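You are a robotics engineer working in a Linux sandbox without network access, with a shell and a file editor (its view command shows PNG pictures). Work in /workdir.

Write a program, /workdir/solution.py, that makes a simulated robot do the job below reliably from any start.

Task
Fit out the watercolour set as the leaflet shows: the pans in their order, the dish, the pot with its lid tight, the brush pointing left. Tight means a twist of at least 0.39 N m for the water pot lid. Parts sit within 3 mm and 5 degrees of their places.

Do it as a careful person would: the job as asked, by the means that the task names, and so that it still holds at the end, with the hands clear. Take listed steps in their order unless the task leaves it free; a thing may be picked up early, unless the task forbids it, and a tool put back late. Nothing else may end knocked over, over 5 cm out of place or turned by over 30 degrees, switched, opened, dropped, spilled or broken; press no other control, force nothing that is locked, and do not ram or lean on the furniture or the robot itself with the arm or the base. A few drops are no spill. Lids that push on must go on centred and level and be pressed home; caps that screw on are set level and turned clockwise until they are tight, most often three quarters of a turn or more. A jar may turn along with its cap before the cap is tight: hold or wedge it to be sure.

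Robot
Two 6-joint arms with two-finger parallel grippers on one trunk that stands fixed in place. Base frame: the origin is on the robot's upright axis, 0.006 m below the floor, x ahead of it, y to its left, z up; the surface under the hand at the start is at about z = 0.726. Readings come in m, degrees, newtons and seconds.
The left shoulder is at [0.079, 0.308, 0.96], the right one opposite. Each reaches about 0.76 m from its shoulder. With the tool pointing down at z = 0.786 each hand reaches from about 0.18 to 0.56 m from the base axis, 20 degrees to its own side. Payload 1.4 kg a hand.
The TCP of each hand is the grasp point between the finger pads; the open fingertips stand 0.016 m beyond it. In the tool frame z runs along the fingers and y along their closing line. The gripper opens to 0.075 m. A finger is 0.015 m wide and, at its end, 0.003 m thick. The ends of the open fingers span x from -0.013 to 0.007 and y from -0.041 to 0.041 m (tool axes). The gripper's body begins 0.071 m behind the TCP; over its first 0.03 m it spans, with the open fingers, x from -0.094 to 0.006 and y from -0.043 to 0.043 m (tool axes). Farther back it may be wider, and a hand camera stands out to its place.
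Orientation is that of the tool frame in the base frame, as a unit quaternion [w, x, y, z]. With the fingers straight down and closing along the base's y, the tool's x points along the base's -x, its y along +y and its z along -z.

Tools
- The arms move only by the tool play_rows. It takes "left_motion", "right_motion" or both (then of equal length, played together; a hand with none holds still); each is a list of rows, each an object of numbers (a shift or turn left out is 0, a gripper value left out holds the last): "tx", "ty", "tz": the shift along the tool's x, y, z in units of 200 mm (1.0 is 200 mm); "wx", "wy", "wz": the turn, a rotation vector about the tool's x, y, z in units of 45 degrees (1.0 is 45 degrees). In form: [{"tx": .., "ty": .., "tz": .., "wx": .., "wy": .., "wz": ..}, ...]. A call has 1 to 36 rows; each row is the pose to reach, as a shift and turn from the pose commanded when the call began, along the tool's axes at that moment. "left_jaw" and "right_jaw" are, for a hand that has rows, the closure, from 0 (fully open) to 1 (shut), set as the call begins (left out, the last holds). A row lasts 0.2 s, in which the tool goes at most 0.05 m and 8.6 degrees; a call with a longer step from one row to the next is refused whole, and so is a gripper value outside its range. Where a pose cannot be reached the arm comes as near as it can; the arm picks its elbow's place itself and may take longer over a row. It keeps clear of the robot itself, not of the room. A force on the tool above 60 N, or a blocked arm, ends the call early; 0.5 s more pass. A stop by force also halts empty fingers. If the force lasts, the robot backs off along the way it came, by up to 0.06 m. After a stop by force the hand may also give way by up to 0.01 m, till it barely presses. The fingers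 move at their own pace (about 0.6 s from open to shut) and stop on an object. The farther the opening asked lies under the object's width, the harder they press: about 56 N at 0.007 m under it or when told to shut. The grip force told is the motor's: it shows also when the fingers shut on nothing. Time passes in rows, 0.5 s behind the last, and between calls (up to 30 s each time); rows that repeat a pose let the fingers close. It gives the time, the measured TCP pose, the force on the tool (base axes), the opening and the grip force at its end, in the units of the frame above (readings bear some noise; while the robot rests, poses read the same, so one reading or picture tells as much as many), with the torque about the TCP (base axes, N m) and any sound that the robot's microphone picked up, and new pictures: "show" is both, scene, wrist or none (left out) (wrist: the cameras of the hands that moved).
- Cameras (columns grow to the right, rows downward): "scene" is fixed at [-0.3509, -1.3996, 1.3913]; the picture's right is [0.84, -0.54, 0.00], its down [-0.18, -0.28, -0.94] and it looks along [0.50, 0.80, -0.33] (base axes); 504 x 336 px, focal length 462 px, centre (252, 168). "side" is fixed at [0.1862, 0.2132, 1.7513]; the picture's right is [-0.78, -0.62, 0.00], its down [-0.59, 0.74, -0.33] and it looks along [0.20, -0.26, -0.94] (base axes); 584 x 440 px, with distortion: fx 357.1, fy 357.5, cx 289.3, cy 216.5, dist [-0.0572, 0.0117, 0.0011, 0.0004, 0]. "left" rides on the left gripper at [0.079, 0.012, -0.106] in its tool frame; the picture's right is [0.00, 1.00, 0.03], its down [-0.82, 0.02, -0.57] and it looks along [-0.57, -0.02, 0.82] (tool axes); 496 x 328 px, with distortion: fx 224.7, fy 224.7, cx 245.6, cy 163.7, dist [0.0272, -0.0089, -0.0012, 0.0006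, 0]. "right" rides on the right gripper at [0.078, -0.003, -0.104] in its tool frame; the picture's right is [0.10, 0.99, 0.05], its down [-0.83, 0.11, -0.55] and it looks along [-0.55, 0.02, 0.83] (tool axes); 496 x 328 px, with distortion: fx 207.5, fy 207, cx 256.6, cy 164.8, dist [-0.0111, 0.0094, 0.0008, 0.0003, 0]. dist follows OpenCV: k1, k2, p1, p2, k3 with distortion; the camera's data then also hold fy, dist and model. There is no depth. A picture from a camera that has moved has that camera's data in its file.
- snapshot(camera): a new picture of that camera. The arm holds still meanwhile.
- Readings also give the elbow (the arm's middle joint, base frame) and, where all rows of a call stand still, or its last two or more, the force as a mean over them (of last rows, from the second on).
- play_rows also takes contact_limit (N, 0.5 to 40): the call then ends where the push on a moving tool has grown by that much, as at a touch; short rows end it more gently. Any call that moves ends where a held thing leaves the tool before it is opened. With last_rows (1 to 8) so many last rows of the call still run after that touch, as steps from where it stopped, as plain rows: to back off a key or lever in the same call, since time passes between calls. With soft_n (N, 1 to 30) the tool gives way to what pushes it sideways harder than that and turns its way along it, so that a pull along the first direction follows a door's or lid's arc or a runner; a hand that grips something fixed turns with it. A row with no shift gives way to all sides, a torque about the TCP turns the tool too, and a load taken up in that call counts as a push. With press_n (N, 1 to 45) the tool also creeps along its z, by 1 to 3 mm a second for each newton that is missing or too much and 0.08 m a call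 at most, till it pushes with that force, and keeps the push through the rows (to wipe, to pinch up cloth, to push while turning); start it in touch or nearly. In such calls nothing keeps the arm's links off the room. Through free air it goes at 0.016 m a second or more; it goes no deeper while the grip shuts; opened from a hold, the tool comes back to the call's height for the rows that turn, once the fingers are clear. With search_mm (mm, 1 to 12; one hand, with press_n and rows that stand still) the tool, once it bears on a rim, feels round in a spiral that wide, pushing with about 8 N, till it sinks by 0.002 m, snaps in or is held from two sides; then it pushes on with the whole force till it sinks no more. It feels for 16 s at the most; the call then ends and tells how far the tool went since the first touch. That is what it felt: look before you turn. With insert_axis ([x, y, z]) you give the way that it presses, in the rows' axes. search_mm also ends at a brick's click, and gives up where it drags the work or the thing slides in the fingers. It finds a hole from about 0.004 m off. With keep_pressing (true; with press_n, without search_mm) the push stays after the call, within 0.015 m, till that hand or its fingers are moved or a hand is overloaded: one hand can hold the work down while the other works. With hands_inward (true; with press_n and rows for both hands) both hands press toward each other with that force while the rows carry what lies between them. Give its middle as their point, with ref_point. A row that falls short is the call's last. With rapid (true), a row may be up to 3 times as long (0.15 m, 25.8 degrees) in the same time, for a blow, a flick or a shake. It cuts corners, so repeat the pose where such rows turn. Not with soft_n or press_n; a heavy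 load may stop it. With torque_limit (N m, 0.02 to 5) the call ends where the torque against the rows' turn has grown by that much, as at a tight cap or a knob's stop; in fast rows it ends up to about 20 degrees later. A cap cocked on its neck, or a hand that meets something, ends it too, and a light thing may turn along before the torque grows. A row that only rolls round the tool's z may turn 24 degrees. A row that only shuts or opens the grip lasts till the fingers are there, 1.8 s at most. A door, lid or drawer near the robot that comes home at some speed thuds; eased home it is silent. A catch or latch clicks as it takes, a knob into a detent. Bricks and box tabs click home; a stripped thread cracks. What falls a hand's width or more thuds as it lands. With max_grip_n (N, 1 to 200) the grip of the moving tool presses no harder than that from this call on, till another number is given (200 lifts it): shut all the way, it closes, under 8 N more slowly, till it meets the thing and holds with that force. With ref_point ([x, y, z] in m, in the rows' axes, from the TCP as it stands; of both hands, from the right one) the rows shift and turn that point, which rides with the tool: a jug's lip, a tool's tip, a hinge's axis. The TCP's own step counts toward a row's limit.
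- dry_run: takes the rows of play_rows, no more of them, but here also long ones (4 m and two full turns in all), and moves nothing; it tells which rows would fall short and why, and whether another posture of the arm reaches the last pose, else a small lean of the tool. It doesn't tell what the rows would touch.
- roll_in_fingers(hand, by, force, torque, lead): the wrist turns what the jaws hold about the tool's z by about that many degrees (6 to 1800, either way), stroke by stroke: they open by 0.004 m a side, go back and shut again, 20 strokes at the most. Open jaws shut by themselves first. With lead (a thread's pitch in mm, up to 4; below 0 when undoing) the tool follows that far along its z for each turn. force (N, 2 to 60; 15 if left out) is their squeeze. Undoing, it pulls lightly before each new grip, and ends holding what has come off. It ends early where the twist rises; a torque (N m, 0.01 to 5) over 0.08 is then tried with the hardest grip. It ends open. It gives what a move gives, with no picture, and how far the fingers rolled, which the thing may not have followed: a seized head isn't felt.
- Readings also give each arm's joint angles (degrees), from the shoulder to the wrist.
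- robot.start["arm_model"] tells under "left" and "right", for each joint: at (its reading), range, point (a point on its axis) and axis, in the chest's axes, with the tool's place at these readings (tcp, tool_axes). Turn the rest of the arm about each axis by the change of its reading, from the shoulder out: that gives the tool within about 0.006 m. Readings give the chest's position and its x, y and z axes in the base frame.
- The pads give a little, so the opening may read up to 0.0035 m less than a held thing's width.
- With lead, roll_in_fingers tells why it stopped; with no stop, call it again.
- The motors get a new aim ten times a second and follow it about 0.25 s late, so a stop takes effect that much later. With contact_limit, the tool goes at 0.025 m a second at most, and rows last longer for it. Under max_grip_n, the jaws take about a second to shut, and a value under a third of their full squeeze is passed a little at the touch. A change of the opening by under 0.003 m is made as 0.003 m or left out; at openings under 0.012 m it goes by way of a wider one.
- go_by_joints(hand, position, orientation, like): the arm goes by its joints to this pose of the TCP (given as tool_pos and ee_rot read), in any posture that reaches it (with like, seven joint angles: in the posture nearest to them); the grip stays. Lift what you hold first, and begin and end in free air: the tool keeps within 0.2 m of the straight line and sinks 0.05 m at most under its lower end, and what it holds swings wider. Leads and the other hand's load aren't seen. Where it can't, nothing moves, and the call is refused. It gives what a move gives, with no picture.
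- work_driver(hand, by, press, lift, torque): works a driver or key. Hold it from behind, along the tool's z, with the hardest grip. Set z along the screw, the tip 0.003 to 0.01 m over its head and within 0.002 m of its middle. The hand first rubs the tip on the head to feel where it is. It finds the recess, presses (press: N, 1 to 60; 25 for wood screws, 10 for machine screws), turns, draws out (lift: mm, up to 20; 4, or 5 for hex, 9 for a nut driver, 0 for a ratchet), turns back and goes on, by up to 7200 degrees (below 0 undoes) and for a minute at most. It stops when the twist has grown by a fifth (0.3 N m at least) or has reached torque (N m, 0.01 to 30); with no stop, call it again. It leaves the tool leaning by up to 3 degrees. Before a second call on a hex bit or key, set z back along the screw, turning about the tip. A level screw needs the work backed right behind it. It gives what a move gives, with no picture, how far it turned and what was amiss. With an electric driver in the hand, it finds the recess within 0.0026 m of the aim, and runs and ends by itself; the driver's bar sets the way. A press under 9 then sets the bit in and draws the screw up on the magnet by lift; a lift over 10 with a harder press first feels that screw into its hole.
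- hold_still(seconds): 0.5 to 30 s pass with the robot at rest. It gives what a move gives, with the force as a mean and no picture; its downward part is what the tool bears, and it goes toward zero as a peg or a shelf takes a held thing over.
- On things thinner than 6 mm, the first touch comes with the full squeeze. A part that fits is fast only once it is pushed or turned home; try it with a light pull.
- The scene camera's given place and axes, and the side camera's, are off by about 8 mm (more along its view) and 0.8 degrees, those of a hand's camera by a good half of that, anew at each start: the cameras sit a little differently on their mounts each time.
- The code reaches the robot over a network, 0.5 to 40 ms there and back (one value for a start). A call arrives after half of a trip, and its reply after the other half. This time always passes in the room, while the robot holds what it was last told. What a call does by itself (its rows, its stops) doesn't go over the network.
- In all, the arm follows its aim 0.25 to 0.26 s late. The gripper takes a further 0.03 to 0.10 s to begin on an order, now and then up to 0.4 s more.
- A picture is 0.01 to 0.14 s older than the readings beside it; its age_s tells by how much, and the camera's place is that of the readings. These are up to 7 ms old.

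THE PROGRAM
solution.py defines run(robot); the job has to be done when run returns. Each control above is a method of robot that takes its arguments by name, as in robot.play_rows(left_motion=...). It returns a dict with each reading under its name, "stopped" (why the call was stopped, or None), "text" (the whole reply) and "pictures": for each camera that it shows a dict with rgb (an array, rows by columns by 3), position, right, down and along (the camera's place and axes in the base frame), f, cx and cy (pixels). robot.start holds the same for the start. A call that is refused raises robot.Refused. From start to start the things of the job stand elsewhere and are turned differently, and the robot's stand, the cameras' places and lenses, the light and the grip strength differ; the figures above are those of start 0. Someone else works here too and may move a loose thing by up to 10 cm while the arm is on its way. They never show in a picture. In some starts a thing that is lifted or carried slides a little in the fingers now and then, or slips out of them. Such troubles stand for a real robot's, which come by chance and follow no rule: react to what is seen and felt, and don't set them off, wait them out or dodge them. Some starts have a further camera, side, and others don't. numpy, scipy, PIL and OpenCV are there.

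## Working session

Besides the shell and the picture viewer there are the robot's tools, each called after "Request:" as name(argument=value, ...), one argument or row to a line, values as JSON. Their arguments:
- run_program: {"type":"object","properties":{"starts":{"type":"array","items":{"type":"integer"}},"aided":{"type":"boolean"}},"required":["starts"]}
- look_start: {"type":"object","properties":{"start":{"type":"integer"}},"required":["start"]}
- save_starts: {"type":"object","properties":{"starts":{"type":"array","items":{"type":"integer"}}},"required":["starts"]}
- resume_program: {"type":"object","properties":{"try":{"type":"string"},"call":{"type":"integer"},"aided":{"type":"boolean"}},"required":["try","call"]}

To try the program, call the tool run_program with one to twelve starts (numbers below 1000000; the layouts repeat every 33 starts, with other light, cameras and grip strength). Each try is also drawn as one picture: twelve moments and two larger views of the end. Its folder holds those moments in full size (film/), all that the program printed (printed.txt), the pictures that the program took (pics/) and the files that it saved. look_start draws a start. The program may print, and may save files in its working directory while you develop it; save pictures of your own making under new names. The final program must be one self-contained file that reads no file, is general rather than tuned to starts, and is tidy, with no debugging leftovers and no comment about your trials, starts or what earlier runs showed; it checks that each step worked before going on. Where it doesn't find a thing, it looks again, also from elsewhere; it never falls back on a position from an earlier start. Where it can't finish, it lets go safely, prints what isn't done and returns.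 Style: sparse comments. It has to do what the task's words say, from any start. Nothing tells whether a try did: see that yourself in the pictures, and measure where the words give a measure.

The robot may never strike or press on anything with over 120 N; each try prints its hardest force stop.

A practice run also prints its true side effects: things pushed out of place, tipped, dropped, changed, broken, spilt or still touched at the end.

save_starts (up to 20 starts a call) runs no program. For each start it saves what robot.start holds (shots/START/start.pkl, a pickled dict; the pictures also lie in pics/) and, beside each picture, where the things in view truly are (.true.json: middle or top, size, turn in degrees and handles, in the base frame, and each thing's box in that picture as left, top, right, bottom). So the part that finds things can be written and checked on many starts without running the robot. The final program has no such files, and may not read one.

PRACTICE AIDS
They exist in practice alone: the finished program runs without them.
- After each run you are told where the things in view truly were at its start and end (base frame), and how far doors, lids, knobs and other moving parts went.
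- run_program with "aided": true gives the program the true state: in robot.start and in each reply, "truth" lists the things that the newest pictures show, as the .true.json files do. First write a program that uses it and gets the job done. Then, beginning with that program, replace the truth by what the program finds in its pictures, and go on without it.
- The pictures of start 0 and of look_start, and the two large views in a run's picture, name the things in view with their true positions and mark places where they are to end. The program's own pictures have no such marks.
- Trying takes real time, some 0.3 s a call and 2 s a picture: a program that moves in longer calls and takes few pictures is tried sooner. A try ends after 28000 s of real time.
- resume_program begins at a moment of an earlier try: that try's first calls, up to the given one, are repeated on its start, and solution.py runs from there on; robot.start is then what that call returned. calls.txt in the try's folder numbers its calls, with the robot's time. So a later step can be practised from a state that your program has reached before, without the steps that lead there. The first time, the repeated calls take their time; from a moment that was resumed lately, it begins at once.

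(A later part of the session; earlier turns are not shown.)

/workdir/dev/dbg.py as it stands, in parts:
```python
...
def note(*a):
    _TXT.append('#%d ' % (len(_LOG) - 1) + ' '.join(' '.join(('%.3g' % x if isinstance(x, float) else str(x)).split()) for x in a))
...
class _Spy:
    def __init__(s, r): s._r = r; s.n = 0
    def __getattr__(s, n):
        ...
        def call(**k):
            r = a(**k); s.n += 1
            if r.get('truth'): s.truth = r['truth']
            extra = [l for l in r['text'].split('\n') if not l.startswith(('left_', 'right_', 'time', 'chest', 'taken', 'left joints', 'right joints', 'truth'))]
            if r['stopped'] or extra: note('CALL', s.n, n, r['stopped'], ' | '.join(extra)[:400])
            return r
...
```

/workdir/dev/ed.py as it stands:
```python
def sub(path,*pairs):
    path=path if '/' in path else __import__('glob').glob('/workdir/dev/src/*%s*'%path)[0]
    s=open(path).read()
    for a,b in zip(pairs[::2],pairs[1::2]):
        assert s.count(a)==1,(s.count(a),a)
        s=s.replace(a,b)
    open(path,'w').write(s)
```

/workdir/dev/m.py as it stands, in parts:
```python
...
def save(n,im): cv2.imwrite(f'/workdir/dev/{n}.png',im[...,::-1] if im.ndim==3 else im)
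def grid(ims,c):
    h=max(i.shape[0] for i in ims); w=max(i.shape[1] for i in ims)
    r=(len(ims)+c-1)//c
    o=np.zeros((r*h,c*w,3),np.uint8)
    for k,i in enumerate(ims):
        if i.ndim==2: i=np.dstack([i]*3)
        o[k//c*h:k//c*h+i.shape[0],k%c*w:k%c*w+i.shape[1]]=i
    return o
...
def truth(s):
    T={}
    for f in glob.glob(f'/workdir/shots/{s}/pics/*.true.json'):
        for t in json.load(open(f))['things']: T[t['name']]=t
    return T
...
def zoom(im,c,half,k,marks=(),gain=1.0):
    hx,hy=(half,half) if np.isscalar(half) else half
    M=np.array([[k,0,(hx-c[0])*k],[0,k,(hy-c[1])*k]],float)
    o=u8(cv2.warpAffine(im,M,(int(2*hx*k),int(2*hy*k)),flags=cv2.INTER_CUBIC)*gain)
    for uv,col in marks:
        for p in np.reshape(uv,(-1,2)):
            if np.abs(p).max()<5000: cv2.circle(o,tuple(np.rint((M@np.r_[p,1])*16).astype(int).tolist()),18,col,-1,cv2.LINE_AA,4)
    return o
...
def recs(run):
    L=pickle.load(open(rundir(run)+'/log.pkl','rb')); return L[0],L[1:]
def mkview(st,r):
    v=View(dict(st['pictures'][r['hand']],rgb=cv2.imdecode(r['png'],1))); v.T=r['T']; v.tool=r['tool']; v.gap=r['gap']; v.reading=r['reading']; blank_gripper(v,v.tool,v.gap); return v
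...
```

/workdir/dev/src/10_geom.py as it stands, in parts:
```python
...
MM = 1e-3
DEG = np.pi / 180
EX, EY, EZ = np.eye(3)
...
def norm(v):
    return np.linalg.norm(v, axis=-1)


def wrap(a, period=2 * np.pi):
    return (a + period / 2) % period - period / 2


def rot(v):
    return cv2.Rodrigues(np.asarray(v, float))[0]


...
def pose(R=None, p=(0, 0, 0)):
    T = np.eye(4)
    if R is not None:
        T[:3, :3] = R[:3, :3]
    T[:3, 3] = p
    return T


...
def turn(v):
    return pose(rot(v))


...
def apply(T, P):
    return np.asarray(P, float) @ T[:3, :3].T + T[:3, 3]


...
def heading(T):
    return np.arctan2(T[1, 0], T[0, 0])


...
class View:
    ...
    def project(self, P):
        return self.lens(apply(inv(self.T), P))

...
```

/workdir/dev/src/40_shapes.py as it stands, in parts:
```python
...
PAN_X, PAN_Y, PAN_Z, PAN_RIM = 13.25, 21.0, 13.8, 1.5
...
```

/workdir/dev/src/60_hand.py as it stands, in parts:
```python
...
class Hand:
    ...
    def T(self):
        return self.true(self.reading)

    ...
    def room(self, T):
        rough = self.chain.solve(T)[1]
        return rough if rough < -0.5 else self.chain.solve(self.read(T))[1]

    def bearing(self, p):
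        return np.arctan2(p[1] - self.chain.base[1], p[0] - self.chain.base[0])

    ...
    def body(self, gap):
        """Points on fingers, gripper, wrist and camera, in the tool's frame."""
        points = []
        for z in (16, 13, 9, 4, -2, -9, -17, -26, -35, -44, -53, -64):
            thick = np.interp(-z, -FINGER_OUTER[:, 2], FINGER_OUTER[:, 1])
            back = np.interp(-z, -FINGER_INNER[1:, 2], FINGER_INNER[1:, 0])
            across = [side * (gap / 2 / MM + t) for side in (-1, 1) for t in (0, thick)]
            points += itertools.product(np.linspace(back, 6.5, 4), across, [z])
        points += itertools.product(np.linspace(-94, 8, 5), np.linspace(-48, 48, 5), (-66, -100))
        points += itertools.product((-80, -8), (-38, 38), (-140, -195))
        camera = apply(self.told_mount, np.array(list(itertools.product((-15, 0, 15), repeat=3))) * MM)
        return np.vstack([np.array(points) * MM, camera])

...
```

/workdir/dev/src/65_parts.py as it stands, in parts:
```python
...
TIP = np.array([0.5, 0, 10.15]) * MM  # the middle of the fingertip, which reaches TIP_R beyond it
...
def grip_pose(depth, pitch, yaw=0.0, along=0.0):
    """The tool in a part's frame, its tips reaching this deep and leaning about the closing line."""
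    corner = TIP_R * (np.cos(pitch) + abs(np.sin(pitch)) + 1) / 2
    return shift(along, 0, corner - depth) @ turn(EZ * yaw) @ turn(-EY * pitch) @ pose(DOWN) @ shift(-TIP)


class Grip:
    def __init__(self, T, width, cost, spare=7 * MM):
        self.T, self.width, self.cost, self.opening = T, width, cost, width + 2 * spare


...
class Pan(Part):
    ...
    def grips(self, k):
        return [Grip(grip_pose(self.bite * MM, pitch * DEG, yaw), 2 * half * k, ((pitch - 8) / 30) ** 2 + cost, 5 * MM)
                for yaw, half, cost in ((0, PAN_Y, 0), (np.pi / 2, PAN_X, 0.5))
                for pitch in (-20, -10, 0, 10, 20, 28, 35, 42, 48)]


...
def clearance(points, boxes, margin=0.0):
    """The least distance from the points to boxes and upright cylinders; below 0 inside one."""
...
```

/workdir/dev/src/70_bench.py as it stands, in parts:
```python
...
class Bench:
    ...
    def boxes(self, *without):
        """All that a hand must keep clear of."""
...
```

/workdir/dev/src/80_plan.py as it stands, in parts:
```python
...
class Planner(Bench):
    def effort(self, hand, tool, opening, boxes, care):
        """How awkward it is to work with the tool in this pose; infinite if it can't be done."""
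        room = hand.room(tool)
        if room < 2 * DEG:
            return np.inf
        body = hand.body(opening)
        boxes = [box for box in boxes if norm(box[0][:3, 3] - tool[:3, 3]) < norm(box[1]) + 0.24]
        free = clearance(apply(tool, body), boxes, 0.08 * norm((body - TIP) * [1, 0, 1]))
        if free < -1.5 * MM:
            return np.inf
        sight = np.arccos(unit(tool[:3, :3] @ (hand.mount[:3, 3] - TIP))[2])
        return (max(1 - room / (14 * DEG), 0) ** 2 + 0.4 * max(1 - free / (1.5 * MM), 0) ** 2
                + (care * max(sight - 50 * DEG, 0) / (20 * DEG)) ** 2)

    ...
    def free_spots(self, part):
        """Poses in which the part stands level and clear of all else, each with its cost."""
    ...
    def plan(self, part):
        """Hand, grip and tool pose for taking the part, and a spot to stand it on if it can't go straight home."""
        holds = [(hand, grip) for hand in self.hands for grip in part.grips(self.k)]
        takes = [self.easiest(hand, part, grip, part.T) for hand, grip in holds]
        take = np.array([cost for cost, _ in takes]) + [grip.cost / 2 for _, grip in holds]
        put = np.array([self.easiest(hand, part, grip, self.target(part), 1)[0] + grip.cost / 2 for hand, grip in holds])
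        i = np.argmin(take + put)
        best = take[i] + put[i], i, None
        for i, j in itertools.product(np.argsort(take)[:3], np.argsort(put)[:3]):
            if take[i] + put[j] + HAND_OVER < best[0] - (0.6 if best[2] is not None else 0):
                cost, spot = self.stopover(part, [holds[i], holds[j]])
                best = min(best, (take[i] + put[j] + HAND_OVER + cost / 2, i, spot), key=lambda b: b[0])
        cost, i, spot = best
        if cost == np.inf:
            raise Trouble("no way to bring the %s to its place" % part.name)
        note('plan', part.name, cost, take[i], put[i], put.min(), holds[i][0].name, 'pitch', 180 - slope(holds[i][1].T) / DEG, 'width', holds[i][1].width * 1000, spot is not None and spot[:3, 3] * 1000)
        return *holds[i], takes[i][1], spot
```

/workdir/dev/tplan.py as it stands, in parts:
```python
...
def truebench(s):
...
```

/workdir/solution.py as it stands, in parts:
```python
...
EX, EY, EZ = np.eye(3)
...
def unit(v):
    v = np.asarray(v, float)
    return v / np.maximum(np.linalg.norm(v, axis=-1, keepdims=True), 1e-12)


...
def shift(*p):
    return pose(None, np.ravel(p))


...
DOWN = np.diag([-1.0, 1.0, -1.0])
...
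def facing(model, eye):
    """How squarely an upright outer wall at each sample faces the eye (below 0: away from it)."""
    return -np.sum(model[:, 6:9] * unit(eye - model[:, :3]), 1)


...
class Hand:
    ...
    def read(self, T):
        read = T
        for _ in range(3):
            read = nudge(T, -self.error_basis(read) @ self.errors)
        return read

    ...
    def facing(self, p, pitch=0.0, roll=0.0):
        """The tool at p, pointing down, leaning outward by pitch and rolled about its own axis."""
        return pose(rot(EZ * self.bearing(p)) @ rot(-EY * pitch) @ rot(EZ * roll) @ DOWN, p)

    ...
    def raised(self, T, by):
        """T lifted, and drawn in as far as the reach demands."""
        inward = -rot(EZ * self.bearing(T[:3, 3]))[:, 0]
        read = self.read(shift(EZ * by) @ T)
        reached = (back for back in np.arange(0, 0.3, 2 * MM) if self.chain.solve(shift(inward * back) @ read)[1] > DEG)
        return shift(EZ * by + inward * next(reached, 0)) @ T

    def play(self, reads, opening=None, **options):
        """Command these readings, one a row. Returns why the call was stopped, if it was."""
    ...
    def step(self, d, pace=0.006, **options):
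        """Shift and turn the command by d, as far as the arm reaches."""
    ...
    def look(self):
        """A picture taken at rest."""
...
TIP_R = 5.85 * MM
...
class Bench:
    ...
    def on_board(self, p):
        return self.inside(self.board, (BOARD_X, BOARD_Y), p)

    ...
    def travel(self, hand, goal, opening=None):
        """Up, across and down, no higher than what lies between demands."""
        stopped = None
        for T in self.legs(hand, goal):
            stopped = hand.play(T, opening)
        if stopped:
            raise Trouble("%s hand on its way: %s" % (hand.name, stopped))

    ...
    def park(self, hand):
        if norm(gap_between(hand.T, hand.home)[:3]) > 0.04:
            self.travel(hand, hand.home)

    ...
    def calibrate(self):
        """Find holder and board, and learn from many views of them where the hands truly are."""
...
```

```bash
cd /workdir/dev && cat > t.py <<'EOF'
from tplan import *
R=[]
for s in range(20):
    b=truebench(s)
    for p in b.pans: R.append((round(min(norm(p.T[:2,3]-h.chain.base[:2]) for h in b.hands),3),s,p.name))
print([(float(a),b,c) for a,b,c in sorted(R)[::-1][:12]])
print(sorted(round(truth(s)['watercolour work board']['centre'][0],3) for s in range(20)), sorted(truth(s)['watercolour work board']['yaw'] for s in range(20)))
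for s,i in ((2,4),(3,2),(3,3),(12,0)):
    b=truebench(s); p=b.pans[i]; h=b.hands[0]
    for q in b.pans[:i]: q.T=None
    print(s,p.name,norm(p.T[:2,3]-h.chain.base[:2]),'rel yaw',wrap(heading(p.T)-h.bearing(p.T[:3,3]),np.pi)/DEG)
    for pitch in (35,42,48,54,60):
        o=[]
        for T0 in [p.T@turn(EZ*a*np.pi/2) for a in range(4)]+[pose(rot(EZ*h.bearing(p.T[:3,3])),p.T[:3,3])]:
            tool=T0@grip_pose(7*MM,pitch*DEG); r=h.room(tool)
            if r>-0.6:
                body=h.body(0.052); c=[clearance(apply(tool,body),[bx],0.08*norm((body-TIP)*[1,0,1])) for bx in b.boxes(p)]
                o.append('room %.0f free %.1f(%d)'%(r/DEG,min(c)*1000,np.argmin(c)))
        print('  ',pitch,o)
EOF
python3 t.py
```

```text
[(0.683, 2, 'blue pan'), (0.664, 3, 'red pan'), (0.655, 3, 'purple pan'), (0.65, 12, 'yellow pan'), (0.647, 2, 'purple pan'), (0.633, 0, 'purple pan'), (0.629, 0, 'red pan'), (0.627, 17, 'blue pan'), (0.613, 9, 'black pan'), (0.611, 13, 'yellow pan'), (0.611, 9, 'green pan'), (0.604, 17, 'brown pan')]
[0.483, 0.487, 0.497, 0.498, 0.499, 0.499, 0.509, 0.52, 0.532, 0.532, 0.538, 0.543, 0.544, 0.551, 0.552, 0.561, 0.567, 0.569, 0.576, 0.577] [-104.0, -103.0, -102.0, -101.0, -100.0, -99.0, -97.0, -95.0, -94.0, -92.0, -92.0, -91.0, -89.0, -85.0, -84.0, -83.0, -83.0, -81.0, -81.0, -79.0]
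2 blue pan 0.6830296113639583 rel yaw -23.9789541333619
   35 ['room -29 free 5.3(1)']
   42 ['room -17 free 2.8(9)', 'room -9 free 5.3(1)']
   48 ['room -3 free -3.1(9)', 'room 5 free -0.3(8)']
   54 ['room 9 free -13.7(1)', 'room 18 free -13.7(1)']
   60 ['room 19 free -30.2(1)', 'room 28 free -30.2(1)']
3 red pan 0.6637531415639402 rel yaw 72.83923675214345
   35 ['room -18 free 4.6(1)', 'room -15 free 4.6(1)']
   42 ['room -0 free 4.5(1)', 'room 4 free 4.5(1)']
   48 ['room 13 free -2.0(1)', 'room 18 free -2.0(1)']
   54 ['room 25 free -15.7(1)', 'room 29 free -16.8(1)']
   60 ['room 34 free -24.9(0)', 'room 39 free -31.6(1)']
3 purple pan 0.6554441829294085 rel yaw 70.00972069674435
   35 ['room -14 free 4.6(1)', 'room -9 free 4.6(1)']
   42 ['room 4 free -1.8(8)', 'room 9 free 0.7(9)']
   48 ['room 17 free -13.9(8)', 'room 23 free -13.5(9)']
   54 ['room 28 free -16.8(1)', 'room 34 free -16.8(1)']
   60 ['room 37 free -31.6(1)', 'room 44 free -31.6(1)']
12 yellow pan 0.6501402453132709 rel yaw 10.488669580229507
   35 ['room -7 free 5.1(0)', 'room -5 free 5.1(0)']
   42 ['room 11 free -6.1(14)', 'room 12 free 0.2(8)']
   48 ['room 24 free -17.2(14)', 'room 26 free -14.0(8)']
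   54 ['room 35 free -24.8(1)', 'room 37 free -21.2(1)']
   60 ['room 44 free -32.5(0)', 'room 46 free -32.5(0)']
```

```bash
cd /workdir/dev && cat > exp3.py <<'EOF'
def run(robot):
    b = Bench(robot); L, h = b.hands
    b.travel(h, pose(rot(EZ*0)@DOWN, (0.36,-0.05,0.86)))
    for tgt, d, pitch in (((0.31,-0.05,0.95),0.24,50),((0.29,-0.05,0.96),0.2,25)):
        T = pose(rot(EZ*-90*DEG) @ rot(-EY*pitch*DEG) @ DOWN, tgt) @ shift(-L.mount[:3,3] - d*unit([-0.3,0,0.95]))
        note(L.room(T)/DEG, T[:3,3])
        if L.room(T) > 0:
            b.travel(L, T); v = L.look(); v.rec['other'] = h.reading
    b.park(L); b.park(h)
    t = {t['name']: t for t in robot.start['truth']}['watercolour work board']; z0 = t['foot_top_z'][0]
    for h, p in ((h, (0.40,-0.40)),):
      for pitch in (30, 45, 52, 58, 64):
        T = h.facing((*p, z0 + 0.07), pitch*DEG) @ shift(-TIP)
        note('room', h.room(T)/DEG)
    note(h.mount[:3,3], L.mount[:3,3])
EOF
cat src/*.py exp3.py dbg.py > ../solution.py; cat > t.py <<'EOF'
from tplan import *
for s in range(20):
    b=truebench(s)
    for h in b.hands:
        best=[]
        for T,c in b.free_spots(b.pans[0]):
            t=h.facing(T[:3,3],62*DEG)
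            if h.room(t)>0.1 and h.room(h.facing(T[:3,3],30*DEG))>0.05:
                P=apply(t,h.body(0.03)); best.append((round(clearance(P,b.boxes()[2:]),3),T[:3,3].round(3),b.on_board(T[:3,3])>0,b.on_board(P[-1])>0))
        if best: print(s,h.name,max(best,key=lambda x:x[0]))
EOF
python3 t.py | sort -k3 -r | head -5
```

```text
2 right (np.float64(0.103), array([0.364, 0.197, 0.742]), np.False_, np.False_)
2 left (np.float64(0.096), array([0.41 , 0.126, 0.742]), np.False_, np.False_)
3 right (np.float64(0.092), array([0.342, 0.224, 0.733]), np.False_, np.False_)
10 left (np.float64(0.091), array([ 0.337, -0.236,  0.729]), np.False_, np.False_)
9 right (np.float64(0.078), array([0.347, 0.066, 0.742]), np.False_, np.False_)
```

```bash
cd /workdir/dev && cat > exp3.py <<'EOF'
def run(robot):
    b = Bench(robot); L, h = b.hands
    b.calibrate(); b.park(L)
    b.travel(h, pose(rot(EZ*0)@DOWN, (0.36,-0.05,0.85)))
    for tgt, d, pitch in (((0.31,-0.05,0.94),0.24,50),((0.29,-0.05,0.95),0.2,30),((0.29,-0.05,0.95),0.2,65)):
        T = pose(rot(EZ*-90*DEG) @ rot(-EY*pitch*DEG) @ DOWN, tgt) @ shift(-L.mount[:3,3] - d*unit([-0.3,0,0.95]))
        note(L.room(T)/DEG, T[:3,3])
        if L.room(T) > 0:
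            try: b.travel(L, T)
            except Trouble: pass
            v = L.look(); v.rec['other'] = h.T; v.rec['body'] = h.body(h.gap); v.rec['mount'] = h.mount
    b.park(L); b.park(h); h = L; p = (0.41,0.126)
    for pitch, top in ((35,12), (52,15), (58,27), (64,42), (70, 57)):
        T = h.facing((*p, b.table + TIP_R + top*MM), pitch*DEG) @ shift(-TIP)
        note(pitch, 'room', h.room(T)/DEG)
        if h.room(T) < 0: continue
        b.travel(h, h.raised(T, 0.02), 0.04); h.play([h.read(T)]*3); out = []
        for i in range(25):
            h.step(-EZ*0.003); lag = (h.reading - h.command)[2,3]
            out.append(((apply(h.T, TIP)[2]-TIP_R-b.table)*1000, ((h.T@h.mount)[2,3]-b.table)*1000, lag*1000))
            if lag > 0.007: break
        note(np.round(out[-5:],1).tolist())
        h.step(EZ*0.04)
EOF
cat src/*.py exp3.py dbg.py > ../solution.py
```

```text
(no output)
```

Request:
run_program(
  starts=[2],
  aided=true,
)

```text
start 2: the program ran to its end; ended at 333 s after 279 calls; force stops 36, the hardest at 79 N; side effects: none; picture: runs/014_start2/film.png
truly, at the start (base frame, m): walnut paint holder middle [0.442, -0.15, 0.754], turned 168.0 degrees; yellow paint pan middle [0.621, 0.227, 0.741], turned -168.0 degrees; orange paint pan middle [0.515, 0.247, 0.735], turned -76.0 degrees; red paint pan middle [0.567, 0.12, 0.744], turned -14.0 degrees; purple paint pan middle [0.673, 0.094, 0.744], turned 90.0 degrees; blue paint pan middle [0.693, 0.044, 0.744], turned 134.0 degrees; green paint pan middle [0.528, 0.074, 0.744], turned 161.0 degrees; brown paint pan middle [0.626, 0.121, 0.744], turned 159.0 degrees; black paint pan middle [0.583, 0.048, 0.744], turned 170.0 degrees; mixing dish middle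 [0.389, -0.326, 0.742], turned 179.0 degrees; water pot middle [0.409, -0.401, 0.761], turned -54.0 degrees; red paint brush middle [0.628, -0.366, 0.752], turned 78.0 degrees; water pot lid middle [0.52, -0.362, 0.743], turned -36.0 degrees; watercolour work board middle [0.577, -0.124, 0.74], turned -102.0 degrees; small blue t-shirt middle [0.554, -0.6, 0.763], its own corners (two of the hem, then the upper outer ends) [[0.487, -0.585, 0.73], [0.542, -0.596, 0.73], [0.563, -0.698, 0.73], [0.514, -0.508, 0.734]], the middle of its top edge [0.643, -0.624, 0.73], 21% lying open
truly, at the end (base frame, m): walnut paint holder middle [0.442, -0.15, 0.754], turned 168.0 degrees; yellow paint pan middle [0.621, 0.227, 0.741], turned -168.0 degrees; orange paint pan middle [0.515, 0.247, 0.735], turned -76.0 degrees; red paint pan middle [0.567, 0.12, 0.744], turned -14.0 degrees; purple paint pan middle [0.673, 0.094, 0.744], turned 90.0 degrees; blue paint pan middle [0.693, 0.044, 0.744], turned 134.0 degrees; green paint pan middle [0.528, 0.074, 0.744], turned 161.0 degrees; brown paint pan middle [0.626, 0.121, 0.744], turned 159.0 degrees; black paint pan middle [0.583, 0.048, 0.744], turned 170.0 degrees; mixing dish middle [0.389, -0.326, 0.742], turned 179.0 degrees; water pot middle [0.409, -0.401, 0.761], turned -54.0 degrees; red paint brush middle [0.628, -0.366, 0.752], turned 78.0 degrees; water pot lid middle [0.52, -0.362, 0.743], turned -36.0 degrees; watercolour work board middle [0.577, -0.124, 0.74], turned -102.0 degrees; small blue t-shirt middle [0.554, -0.6, 0.763], its own corners (two of the hem, then the upper outer ends) [[0.487, -0.585, 0.73], [0.542, -0.596, 0.73], [0.563, -0.698, 0.73], [0.514, -0.508, 0.734]], the middle of its top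 edge [0.643, -0.624, 0.73], 21% lying open
```

```bash
cd /workdir/dev && cat ../runs/014_start2/notes.txt | cut -c1-300; cat > t.py <<'EOF'
from m import *
st,L=recs('014_start2'); o=[]
for r in L:
    if 'other' in r:
        v=mkview(st,r); o.append(zoom(v.rgb,(248,164),(200,164),1.6,[(v.project(apply(r['other'],r['body'])),(255,255,0)),(v.project((r['other']@r['mount'])[:3,3]),(255,0,0))],1.3))
save('a',grid(o,len(o)))
EOF
python3 t.py
```

```text
#39 47.7 [0.3 0.03 1.03]
#40 27.4 [ 0.28 -0.03 1.04]
#40 CALL 160 play_rows None left hand out of reach, approached as far as the arm can: row 4 (row 4: the arm would meet the other arm; short by 0.019 m and 5.0 degrees)
#41 38.8 [0.28 0.01 1.01]
#42 35 room 43.5
#42 CALL 169 play_rows stopped in row 2 (left hand): the force on the tool passed its limit at 75 N (the readings are from after the stop); the commanded pose is now the measured one stops so far: 1, the hardest at 75 N | stopped in row 2 (left hand): the force on the tool passed its limit at 75 N (
#42 CALL 170 play_rows None stops so far: 1, the hardest at 75 N
#42 CALL 171 play_rows None stops so far: 1, the hardest at 75 N
#42 CALL 172 play_rows None stops so far: 1, the hardest at 75 N
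#42 CALL 173 play_rows stopped in row 2 (left hand): the force on the tool passed its limit at 65 N (the readings are from after the stop); the commanded pose is now the measured one stops so far: 2, the hardest at 75 N | stopped in row 2 (left hand): the force on the tool passed its limit at 65 N (
#42 CALL 174 play_rows None stops so far: 2, the hardest at 75 N
#42 CALL 175 play_rows None stops so far: 2, the hardest at 75 N
#42 CALL 176 play_rows None stops so far: 2, the hardest at 75 N
#42 CALL 177 play_rows stopped in row 2 (left hand): the force on the tool passed its limit at 60 N (the readings are from after the stop); the commanded pose is now the measured one stops so far: 3, the hardest at 75 N | stopped in row 2 (left hand): the force on the tool passed its limit at 60 N (
#42 CALL 178 play_rows None stops so far: 3, the hardest at 75 N
#42 CALL 179 play_rows None stops so far: 3, the hardest at 75 N
#42 CALL 180 play_rows None stops so far: 3, the hardest at 75 N
#42 CALL 181 play_rows None stops so far: 3, the hardest at 75 N
#42 CALL 182 play_rows stopped in row 2 (left hand): the force on the tool passed its limit at 66 N (the readings are from after the stop); the commanded pose is now the measured one stops so far: 4, the hardest at 75 N | stopped in row 2 (left hand): the force on the tool passed its limit at 66 N (
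#42 CALL 183 play_rows None stops so far: 4, the hardest at 75 N
#42 CALL 184 play_rows None stops so far: 4, the hardest at 75 N
#42 CALL 185 play_rows None stops so far: 4, the hardest at 75 N
#42 CALL 186 play_rows stopped in row 2 (left hand): the force on the tool passed its limit at 62 N (the readings are from after the stop); the commanded pose is now the measured one stops so far: 5, the hardest at 75 N | stopped in row 2 (left hand): the force on the tool passed its limit at 62 N (
#42 CALL 187 play_rows None stops so far: 5, the hardest at 75 N
#42 CALL 188 play_rows None stops so far: 5, the hardest at 75 N
#42 CALL 189 play_rows None stops so far: 5, the hardest at 75 N
#42 CALL 190 play_rows None stops so far: 5, the hardest at 75 N
#42 CALL 191 play_rows stopped in row 2 (left hand): the force on the tool passed its limit at 67 N (the readings are from after the stop); the commanded pose is now the measured one stops so far: 6, the hardest at 75 N | stopped in row 2 (left hand): the force on the tool passed its limit at 67 N (
#42 CALL 192 play_rows None stops so far: 6, the hardest at 75 N
#42 CALL 193 play_rows None stops so far: 6, the hardest at 75 N
#42 CALL 194 play_rows None stops so far: 6, the hardest at 75 N
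#42 [[-2.7, 53.0, 5.2], [3.9, 58.1, 0.0], [1.4, 56.2, 0.4], [-0.9, 54.8, 1.0], [-2.2, 53.9, 2.6]]
#42 CALL 195 play_rows None stops so far: 6, the hardest at 75 N
#42 52 room 27.9
#42 CALL 196 play_rows None stops so far: 6, the hardest at 75 N
#42 CALL 197 play_rows None stops so far: 6, the hardest at 75 N
#42 CALL 198 play_rows None stops so far: 6, the hardest at 75 N
#42 CALL 199 play_rows None stops so far: 6, the hardest at 75 N
#42 CALL 200 play_rows None stops so far: 6, the hardest at 75 N
#42 CALL 201 play_rows stopped in row 2 (left hand): the force on the tool passed its limit at 79 N (the readings are from after the stop); the commanded pose is now the measured one stops so far: 7, the hardest at 79 N | stopped in row 2 (left hand): the force on the tool passed its limit at 79 N (
#42 CALL 202 play_rows None stops so far: 7, the hardest at 79 N
#42 CALL 203 play_rows stopped in row 2 (left hand): the force on the tool passed its limit at 66 N (the readings are from after the stop); the commanded pose is now the measured one stops so far: 8, the hardest at 79 N | stopped in row 2 (left hand): the force on the tool passed its limit at 66 N (
#42 CALL 204 play_rows None stops so far: 8, the hardest at 79 N
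#42 CALL 205 play_rows None stops so far: 8, the hardest at 79 N
#42 CALL 206 play_rows stopped in row 2 (left hand): the force on the tool passed its limit at 75 N (the readings are from after the stop); the commanded pose is now the measured one stops so far: 9, the hardest at 79 N | stopped in row 2 (left hand): the force on the tool passed its limit at 75 N (
#42 CALL 207 play_rows None stops so far: 9, the hardest at 79 N
#42 CALL 208 play_rows None stops so far: 9, the hardest at 79 N
#42 CALL 209 play_rows stopped in row 2 (left hand): the force on the tool passed its limit at 75 N (the readings are from after the stop); the commanded pose is now the measured one stops so far: 10, the hardest at 79 N | stopped in row 2 (left hand): the force on the tool passed its limit at 75 N 
#42 CALL 210 play_rows None stops so far: 10, the hardest at 79 N
#42 CALL 211 play_rows stopped in row 2 (left hand): the force on the tool passed its limit at 67 N (the readings are from after the stop); the commanded pose is now the measured one stops so far: 11, the hardest at 79 N | stopped in row 2 (left hand): the force on the tool passed its limit at 67 N 
#42 CALL 212 play_rows None stops so far: 11, the hardest at 79 N
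#42 CALL 213 play_rows None stops so far: 11, the hardest at 79 N
#42 CALL 214 play_rows stopped in row 2 (left hand): the force on the tool passed its limit at 72 N (the readings are from after the stop); the commanded pose is now the measured one stops so far: 12, the hardest at 79 N | stopped in row 2 (left hand): the force on the tool passed its limit at 72 N 
#42 CALL 215 play_rows None stops so far: 12, the hardest at 79 N
#42 CALL 216 play_rows stopped in row 2 (left hand): the force on the tool passed its limit at 71 N (the readings are from after the stop); the commanded pose is now the measured one stops so far: 13, the hardest at 79 N | stopped in row 2 (left hand): the force on the tool passed its limit at 71 N 
#42 CALL 217 play_rows None stops so far: 13, the hardest at 79 N
#42 CALL 218 play_rows stopped in row 2 (left hand): the force on the tool passed its limit at 70 N (the readings are from after the stop); the commanded pose is now the measured one stops so far: 14, the hardest at 79 N | stopped in row 2 (left hand): the force on the tool passed its limit at 70 N 
#42 CALL 219 play_rows None stops so far: 14, the hardest at 79 N
#42 CALL 220 play_rows stopped in row 2 (left hand): the force on the tool passed its limit at 65 N (the readings are from after the stop); the commanded pose is now the measured one stops so far: 15, the hardest at 79 N | stopped in row 2 (left hand): the force on the tool passed its limit at 65 N 
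#42 CALL 221 play_rows None stops so far: 15, the hardest at 79 N
#42 CALL 222 play_rows stopped in row 2 (left hand): the force on the tool passed its limit at 65 N (the readings are from after the stop); the commanded pose is now the measured one stops so far: 16, the hardest at 79 N | stopped in row 2 (left hand): the force on the tool passed its limit at 65 N 
#42 [[2.7, 4.8, 0.0], [-0.9, 2.8, -0.5], [3.0, 4.9, 0.0], [-1.1, 2.5, -1.0], [3.1, 5.1, 0.0]]
#42 CALL 223 play_rows None stops so far: 16, the hardest at 79 N
#42 58 room 21.1
#42 CALL 224 play_rows None stops so far: 16, the hardest at 79 N
#42 CALL 225 play_rows None stops so far: 16, the hardest at 79 N
#42 CALL 226 play_rows None stops so far: 16, the hardest at 79 N
#42 CALL 227 play_rows None stops so far: 16, the hardest at 79 N
#42 CALL 228 play_rows None stops so far: 16, the hardest at 79 N
#42 CALL 229 play_rows None stops so far: 16, the hardest at 79 N
#42 CALL 230 play_rows None stops so far: 16, the hardest at 79 N
#42 CALL 231 play_rows None stops so far: 16, the hardest at 79 N
#42 CALL 232 play_rows stopped in row 2 (left hand): the force on the tool passed its limit at 67 N (the readings are from after the stop); the commanded pose is now the measured one stops so far: 17, the hardest at 79 N | stopped in row 2 (left hand): the force on the tool passed its limit at 67 N 
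#42 CALL 233 play_rows None stops so far: 17, the hardest at 79 N
#42 CALL 234 play_rows stopped in row 2 (left hand): the force on the tool passed its limit at 61 N (the readings are from after the stop); the commanded pose is now the measured one stops so far: 18, the hardest at 79 N | stopped in row 2 (left hand): the force on the tool passed its limit at 61 N 
#42 CALL 235 play_rows None stops so far: 18, the hardest at 79 N
#42 CALL 236 play_rows stopped in row 2 (left hand): the force on the tool passed its limit at 64 N (the readings are from after the stop); the commanded pose is now the measured one stops so far: 19, the hardest at 79 N | stopped in row 2 (left hand): the force on the tool passed its limit at 64 N 
#42 CALL 237 play_rows None stops so far: 19, the hardest at 79 N
#42 CALL 238 play_rows stopped in row 2 (left hand): the force on the tool passed its limit at 63 N (the readings are from after the stop); the commanded pose is now the measured one stops so far: 20, the hardest at 79 N | stopped in row 2 (left hand): the force on the tool passed its limit at 63 N 
#42 CALL 239 play_rows None stops so far: 20, the hardest at 79 N
#42 CALL 240 play_rows stopped in row 2 (left hand): the force on the tool passed its limit at 67 N (the readings are from after the stop); the commanded pose is now the measured one stops so far: 21, the hardest at 79 N | stopped in row 2 (left hand): the force on the tool passed its limit at 67 N 
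#42 CALL 241 play_rows None stops so far: 21, the hardest at 79 N
#42 CALL 242 play_rows stopped in row 2 (left hand): the force on the tool passed its limit at 62 N (the readings are from after the stop); the commanded pose is now the measured one stops so far: 22, the hardest at 79 N | stopped in row 2 (left hand): the force on the tool passed its limit at 62 N 
#42 CALL 243 play_rows None stops so far: 22, the hardest at 79 N
#42 CALL 244 play_rows stopped in row 2 (left hand): the force on the tool passed its limit at 67 N (the readings are from after the stop); the commanded pose is now the measured one stops so far: 23, the hardest at 79 N | stopped in row 2 (left hand): the force on the tool passed its limit at 67 N 
#42 CALL 245 play_rows None stops so far: 23, the hardest at 79 N
#42 CALL 246 play_rows stopped in row 2 (left hand): the force on the tool passed its limit at 64 N (the readings are from after the stop); the commanded pose is now the measured one stops so far: 24, the hardest at 79 N | stopped in row 2 (left hand): the force on the tool passed its limit at 64 N 
#42 CALL 247 play_rows None stops so far: 24, the hardest at 79 N
#42 CALL 248 play_rows stopped in row 2 (left hand): the force on the tool passed its limit at 67 N (the readings are from after the stop); the commanded pose is now the measured one stops so far: 25, the hardest at 79 N | stopped in row 2 (left hand): the force on the tool passed its limit at 67 N 
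#42 CALL 249 play_rows None stops so far: 25, the hardest at 79 N
#42 CALL 250 play_rows stopped in row 2 (left hand): the force on the tool passed its limit at 66 N (the readings are from after the stop); the commanded pose is now the measured one stops so far: 26, the hardest at 79 N | stopped in row 2 (left hand): the force on the tool passed its limit at 66 N 
#42 [[3.0, 5.3, 0.0], [-1.1, 2.3, -1.1], [3.0, 4.9, 0.0], [-1.3, 2.3, -1.3], [3.2, 5.5, 0.0]]
#42 CALL 251 play_rows None stops so far: 26, the hardest at 79 N
#42 64 room 10.1
#42 CALL 252 play_rows None stops so far: 26, the hardest at 79 N
#42 CALL 253 play_rows None stops so far: 26, the hardest at 79 N
#42 CALL 254 play_rows None stops so far: 26, the hardest at 79 N
#42 CALL 255 play_rows None stops so far: 26, the hardest at 79 N
#42 CALL 256 play_rows None stops so far: 26, the hardest at 79 N
#42 CALL 257 play_rows None stops so far: 26, the hardest at 79 N
#42 CALL 258 play_rows None stops so far: 26, the hardest at 79 N
#42 CALL 259 play_rows stopped in row 2 (left hand): the force on the tool passed its limit at 77 N (the readings are from after the stop); the commanded pose is now the measured one stops so far: 27, the hardest at 79 N | stopped in row 2 (left hand): the force on the tool passed its limit at 77 N 
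#42 CALL 260 play_rows None stops so far: 27, the hardest at 79 N
#42 CALL 261 play_rows stopped in row 2 (left hand): the force on the tool passed its limit at 71 N (the readings are from after the stop); the commanded pose is now the measured one stops so far: 28, the hardest at 79 N | stopped in row 2 (left hand): the force on the tool passed its limit at 71 N 
#42 CALL 262 play_rows None stops so far: 28, the hardest at 79 N
#42 CALL 263 play_rows stopped in row 2 (left hand): the force on the tool passed its limit at 75 N (the readings are from after the stop); the commanded pose is now the measured one stops so far: 29, the hardest at 79 N | stopped in row 2 (left hand): the force on the tool passed its limit at 75 N 
#42 CALL 264 play_rows None stops so far: 29, the hardest at 79 N
#42 CALL 265 play_rows stopped in row 2 (left hand): the force on the tool passed its limit at 72 N (the readings are from after the stop); the commanded pose is now the measured one stops so far: 30, the hardest at 79 N | stopped in row 2 (left hand): the force on the tool passed its limit at 72 N 
#42 CALL 266 play_rows None stops so far: 30, the hardest at 79 N
#42 CALL 267 play_rows stopped in row 2 (left hand): the force on the tool passed its limit at 70 N (the readings are from after the stop); the commanded pose is now the measured one stops so far: 31, the hardest at 79 N | stopped in row 2 (left hand): the force on the tool passed its limit at 70 N 
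#42 CALL 268 play_rows None stops so far: 31, the hardest at 79 N
#42 CALL 269 play_rows stopped in row 2 (left hand): the force on the tool passed its limit at 75 N (the readings are from after the stop); the commanded pose is now the measured one stops so far: 32, the hardest at 79 N | stopped in row 2 (left hand): the force on the tool passed its limit at 75 N 
#42 CALL 270 play_rows None stops so far: 32, the hardest at 79 N
#42 CALL 271 play_rows stopped in row 2 (left hand): the force on the tool passed its limit at 72 N (the readings are from after the stop); the commanded pose is now the measured one stops so far: 33, the hardest at 79 N | stopped in row 2 (left hand): the force on the tool passed its limit at 72 N 
#42 CALL 272 play_rows None stops so far: 33, the hardest at 79 N
#42 CALL 273 play_rows stopped in row 2 (left hand): the force on the tool passed its limit at 74 N (the readings are from after the stop); the commanded pose is now the measured one stops so far: 34, the hardest at 79 N | stopped in row 2 (left hand): the force on the tool passed its limit at 74 N 
#42 CALL 274 play_rows None stops so far: 34, the hardest at 79 N
#42 CALL 275 play_rows stopped in row 2 (left hand): the force on the tool passed its limit at 62 N (the readings are from after the stop); the commanded pose is now the measured one stops so far: 35, the hardest at 79 N | stopped in row 2 (left hand): the force on the tool passed its limit at 62 N 
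#42 CALL 276 play_rows None stops so far: 35, the hardest at 79 N
#42 CALL 277 play_rows stopped in row 2 (left hand): the force on the tool passed its limit at 74 N (the readings are from after the stop); the commanded pose is now the measured one stops so far: 36, the hardest at 79 N | stopped in row 2 (left hand): the force on the tool passed its limit at 74 N 
#42 CALL 278 play_rows None stops so far: 36, the hardest at 79 N
#42 [[24.4, 5.9, -0.1], [27.9, 7.9, 0.0], [24.2, 5.3, -0.8], [28.5, 7.9, 0.0], [24.7, 5.3, -0.9]]
#42 CALL 279 play_rows None stops so far: 36, the hardest at 79 N
#42 70 room -1.4
#42 real time 270 cpu 13.1
```

View /workdir/dev/a.png

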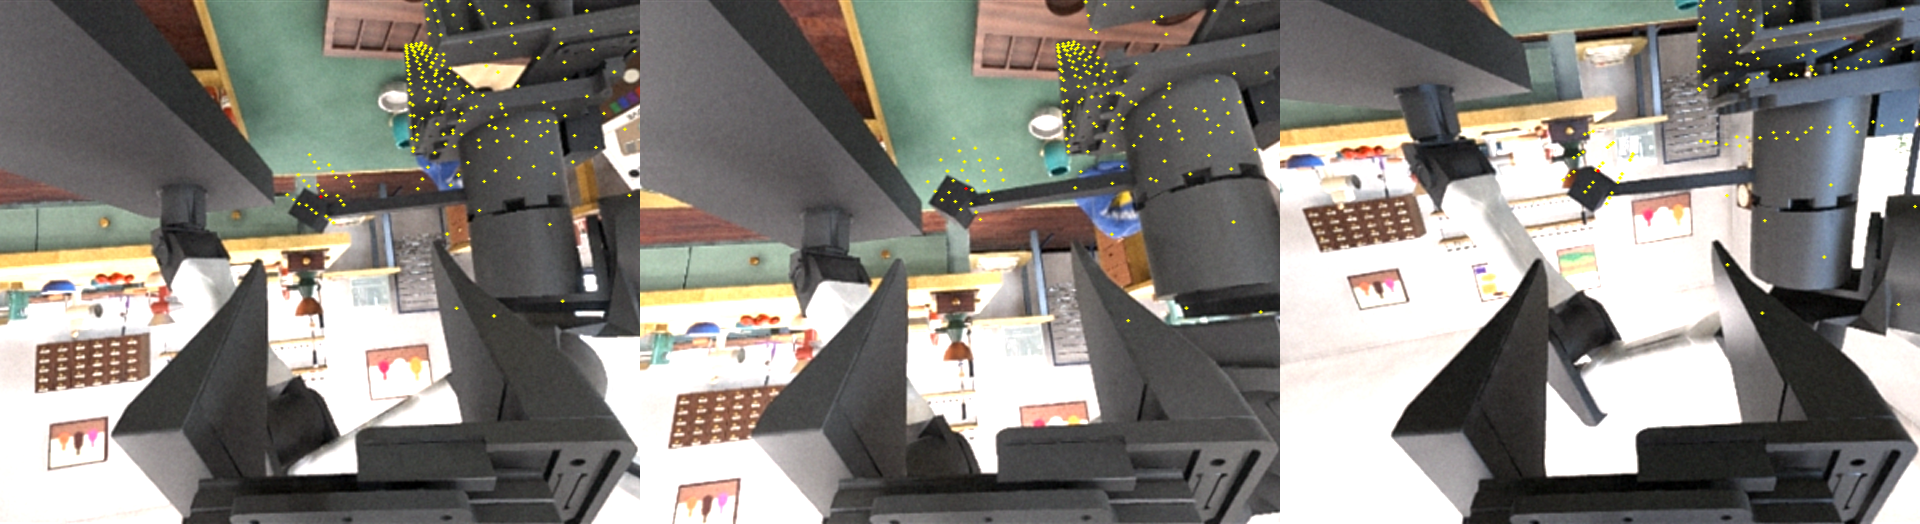

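```bash
cd /workdir/dev && python3 - <<'EOF'
from ed import sub
sub('hand','np.array(list(itertools.product((-15, 0, 15), repeat=3))) * MM)','np.array(list(itertools.product((-20, -7, 7, 20), (-9, 9), (-18, 0)))) * MM)')
sub('plan','0.08 * norm((body - TIP) * [1, 0, 1]))','0.05 * norm((body - TIP) * [1, 0, 1]))')
sub('parts','''        return [Grip(grip_pose(self.bite * MM, pitch * DEG, yaw), 2 * half * k, ((pitch - 8) / 30) ** 2 + cost, 5 * MM)
                for yaw, half, cost in ((0, PAN_Y, 0), (np.pi / 2, PAN_X, 0.5))
                for pitch in (-20, -10, 0, 10, 20, 28, 35, 42, 48)]
''','''        """By the ends or by the sides; a far pan also nearer to one edge, or askew so that the jaws square it."""
        grips = []
        for yaw, half, near, cost in ((0, PAN_Y, 5, 0), (90, PAN_X, 12, 0.5)):
            ways = [(pitch, 0, 0) for pitch in (-20, -10, 0, 10, 20, 28, 35, 42)]
            ways += itertools.product((30, 34, 38, 41, 44, 47, 50), [near], (0, -18, 18))
            for pitch, along, askew in ways:
                T = turn(EZ * yaw * DEG) @ grip_pose(self.bite * MM, pitch * DEG, askew * DEG, -along * MM)
                grips.append(Grip(T, 2 * half * k, ((pitch - 8) / 30) ** 2 + cost + 0.6 * bool(along) + 2 * bool(askew),
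                                  (5 + 6 * bool(askew)) * MM, not along))
        return grips
''','''    def __init__(self, T, width, cost, spare=7 * MM):
        self.T, self.width, self.cost, self.opening = T, width, cost, width + 2 * spare''','''    def __init__(self, T, width, cost, spare=7 * MM, neat=True):
        self.T, self.width, self.cost, self.opening, self.neat = T, width, cost, width + 2 * spare, neat''')
sub('plan','''+ grip.cost / 2 for hand, grip in holds])
        i =''','''+ grip.cost / 2 if grip.neat else np.inf
                        for hand, grip in holds])
        i =''')
sub('./dbg.py',"'right joints', 'truth'))]","'right joints', 'truth', 'stops so far', 'stopped in'))]")
EOF
export OMP_NUM_THREADS=1; (python3 tplan.py 0 1; python3 tplan.py 2 4) > /tmp/a & (python3 tplan.py 12 13; python3 tplan.py 17 18) > /tmp/b; wait; cat /tmp/a /tmp/b
```

```text
0 l10:0.0 l10:0.0 l42:2.8>l10:0.0 l42n:3.0>r10:0.0 l20:0.4 l20n:2.1>r10:0.0 r20:0.3 l10:1.8>r20:0.4 r10:0.0 r10:0.0 r10:0.0 r10:0.0  7s
2 l28:1.9>r10:0.0 l10:1.5>r10:0.0 l20:1.6>r10:0.0 l42n:3.2>r10:0.0 l50:4.6>r10:0.0 l20:1.6>r10:0.0 l28:1.3 l28:1.2 r10:0.0 r10:0.0 r10:0.0 r10:0.0  8s
3 l28n:2.4>r10:0.3 l10:1.5>r10:0.0 l44n:3.7>r10:0.0 l41n:3.5>r10:0.0 l28:1.5 l20:0.8 l20:0.4 l20n:1.5 r10:0.0 r10:0.0 r10:0.0 r10:0.0  7s
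12 l42:3.2>r20:0.4 l28:1.3 l20:0.5 l20:0.4 l20:0.9 l28:1.4 l10:0.0 l10:0.0 r0:0.1 r10:0.0 r10:0.0 r10:0.0  6s
17 l20n:0.9 l20n:1.2 l20n:1.2 r10:0.0 l42:2.9>r10:0.0 l20n:1.4 l28n:2.4 l20:1.9>r20:0.3 r10:0.0 r10:0.0 r10:0.0 r10:0.0  6s
```

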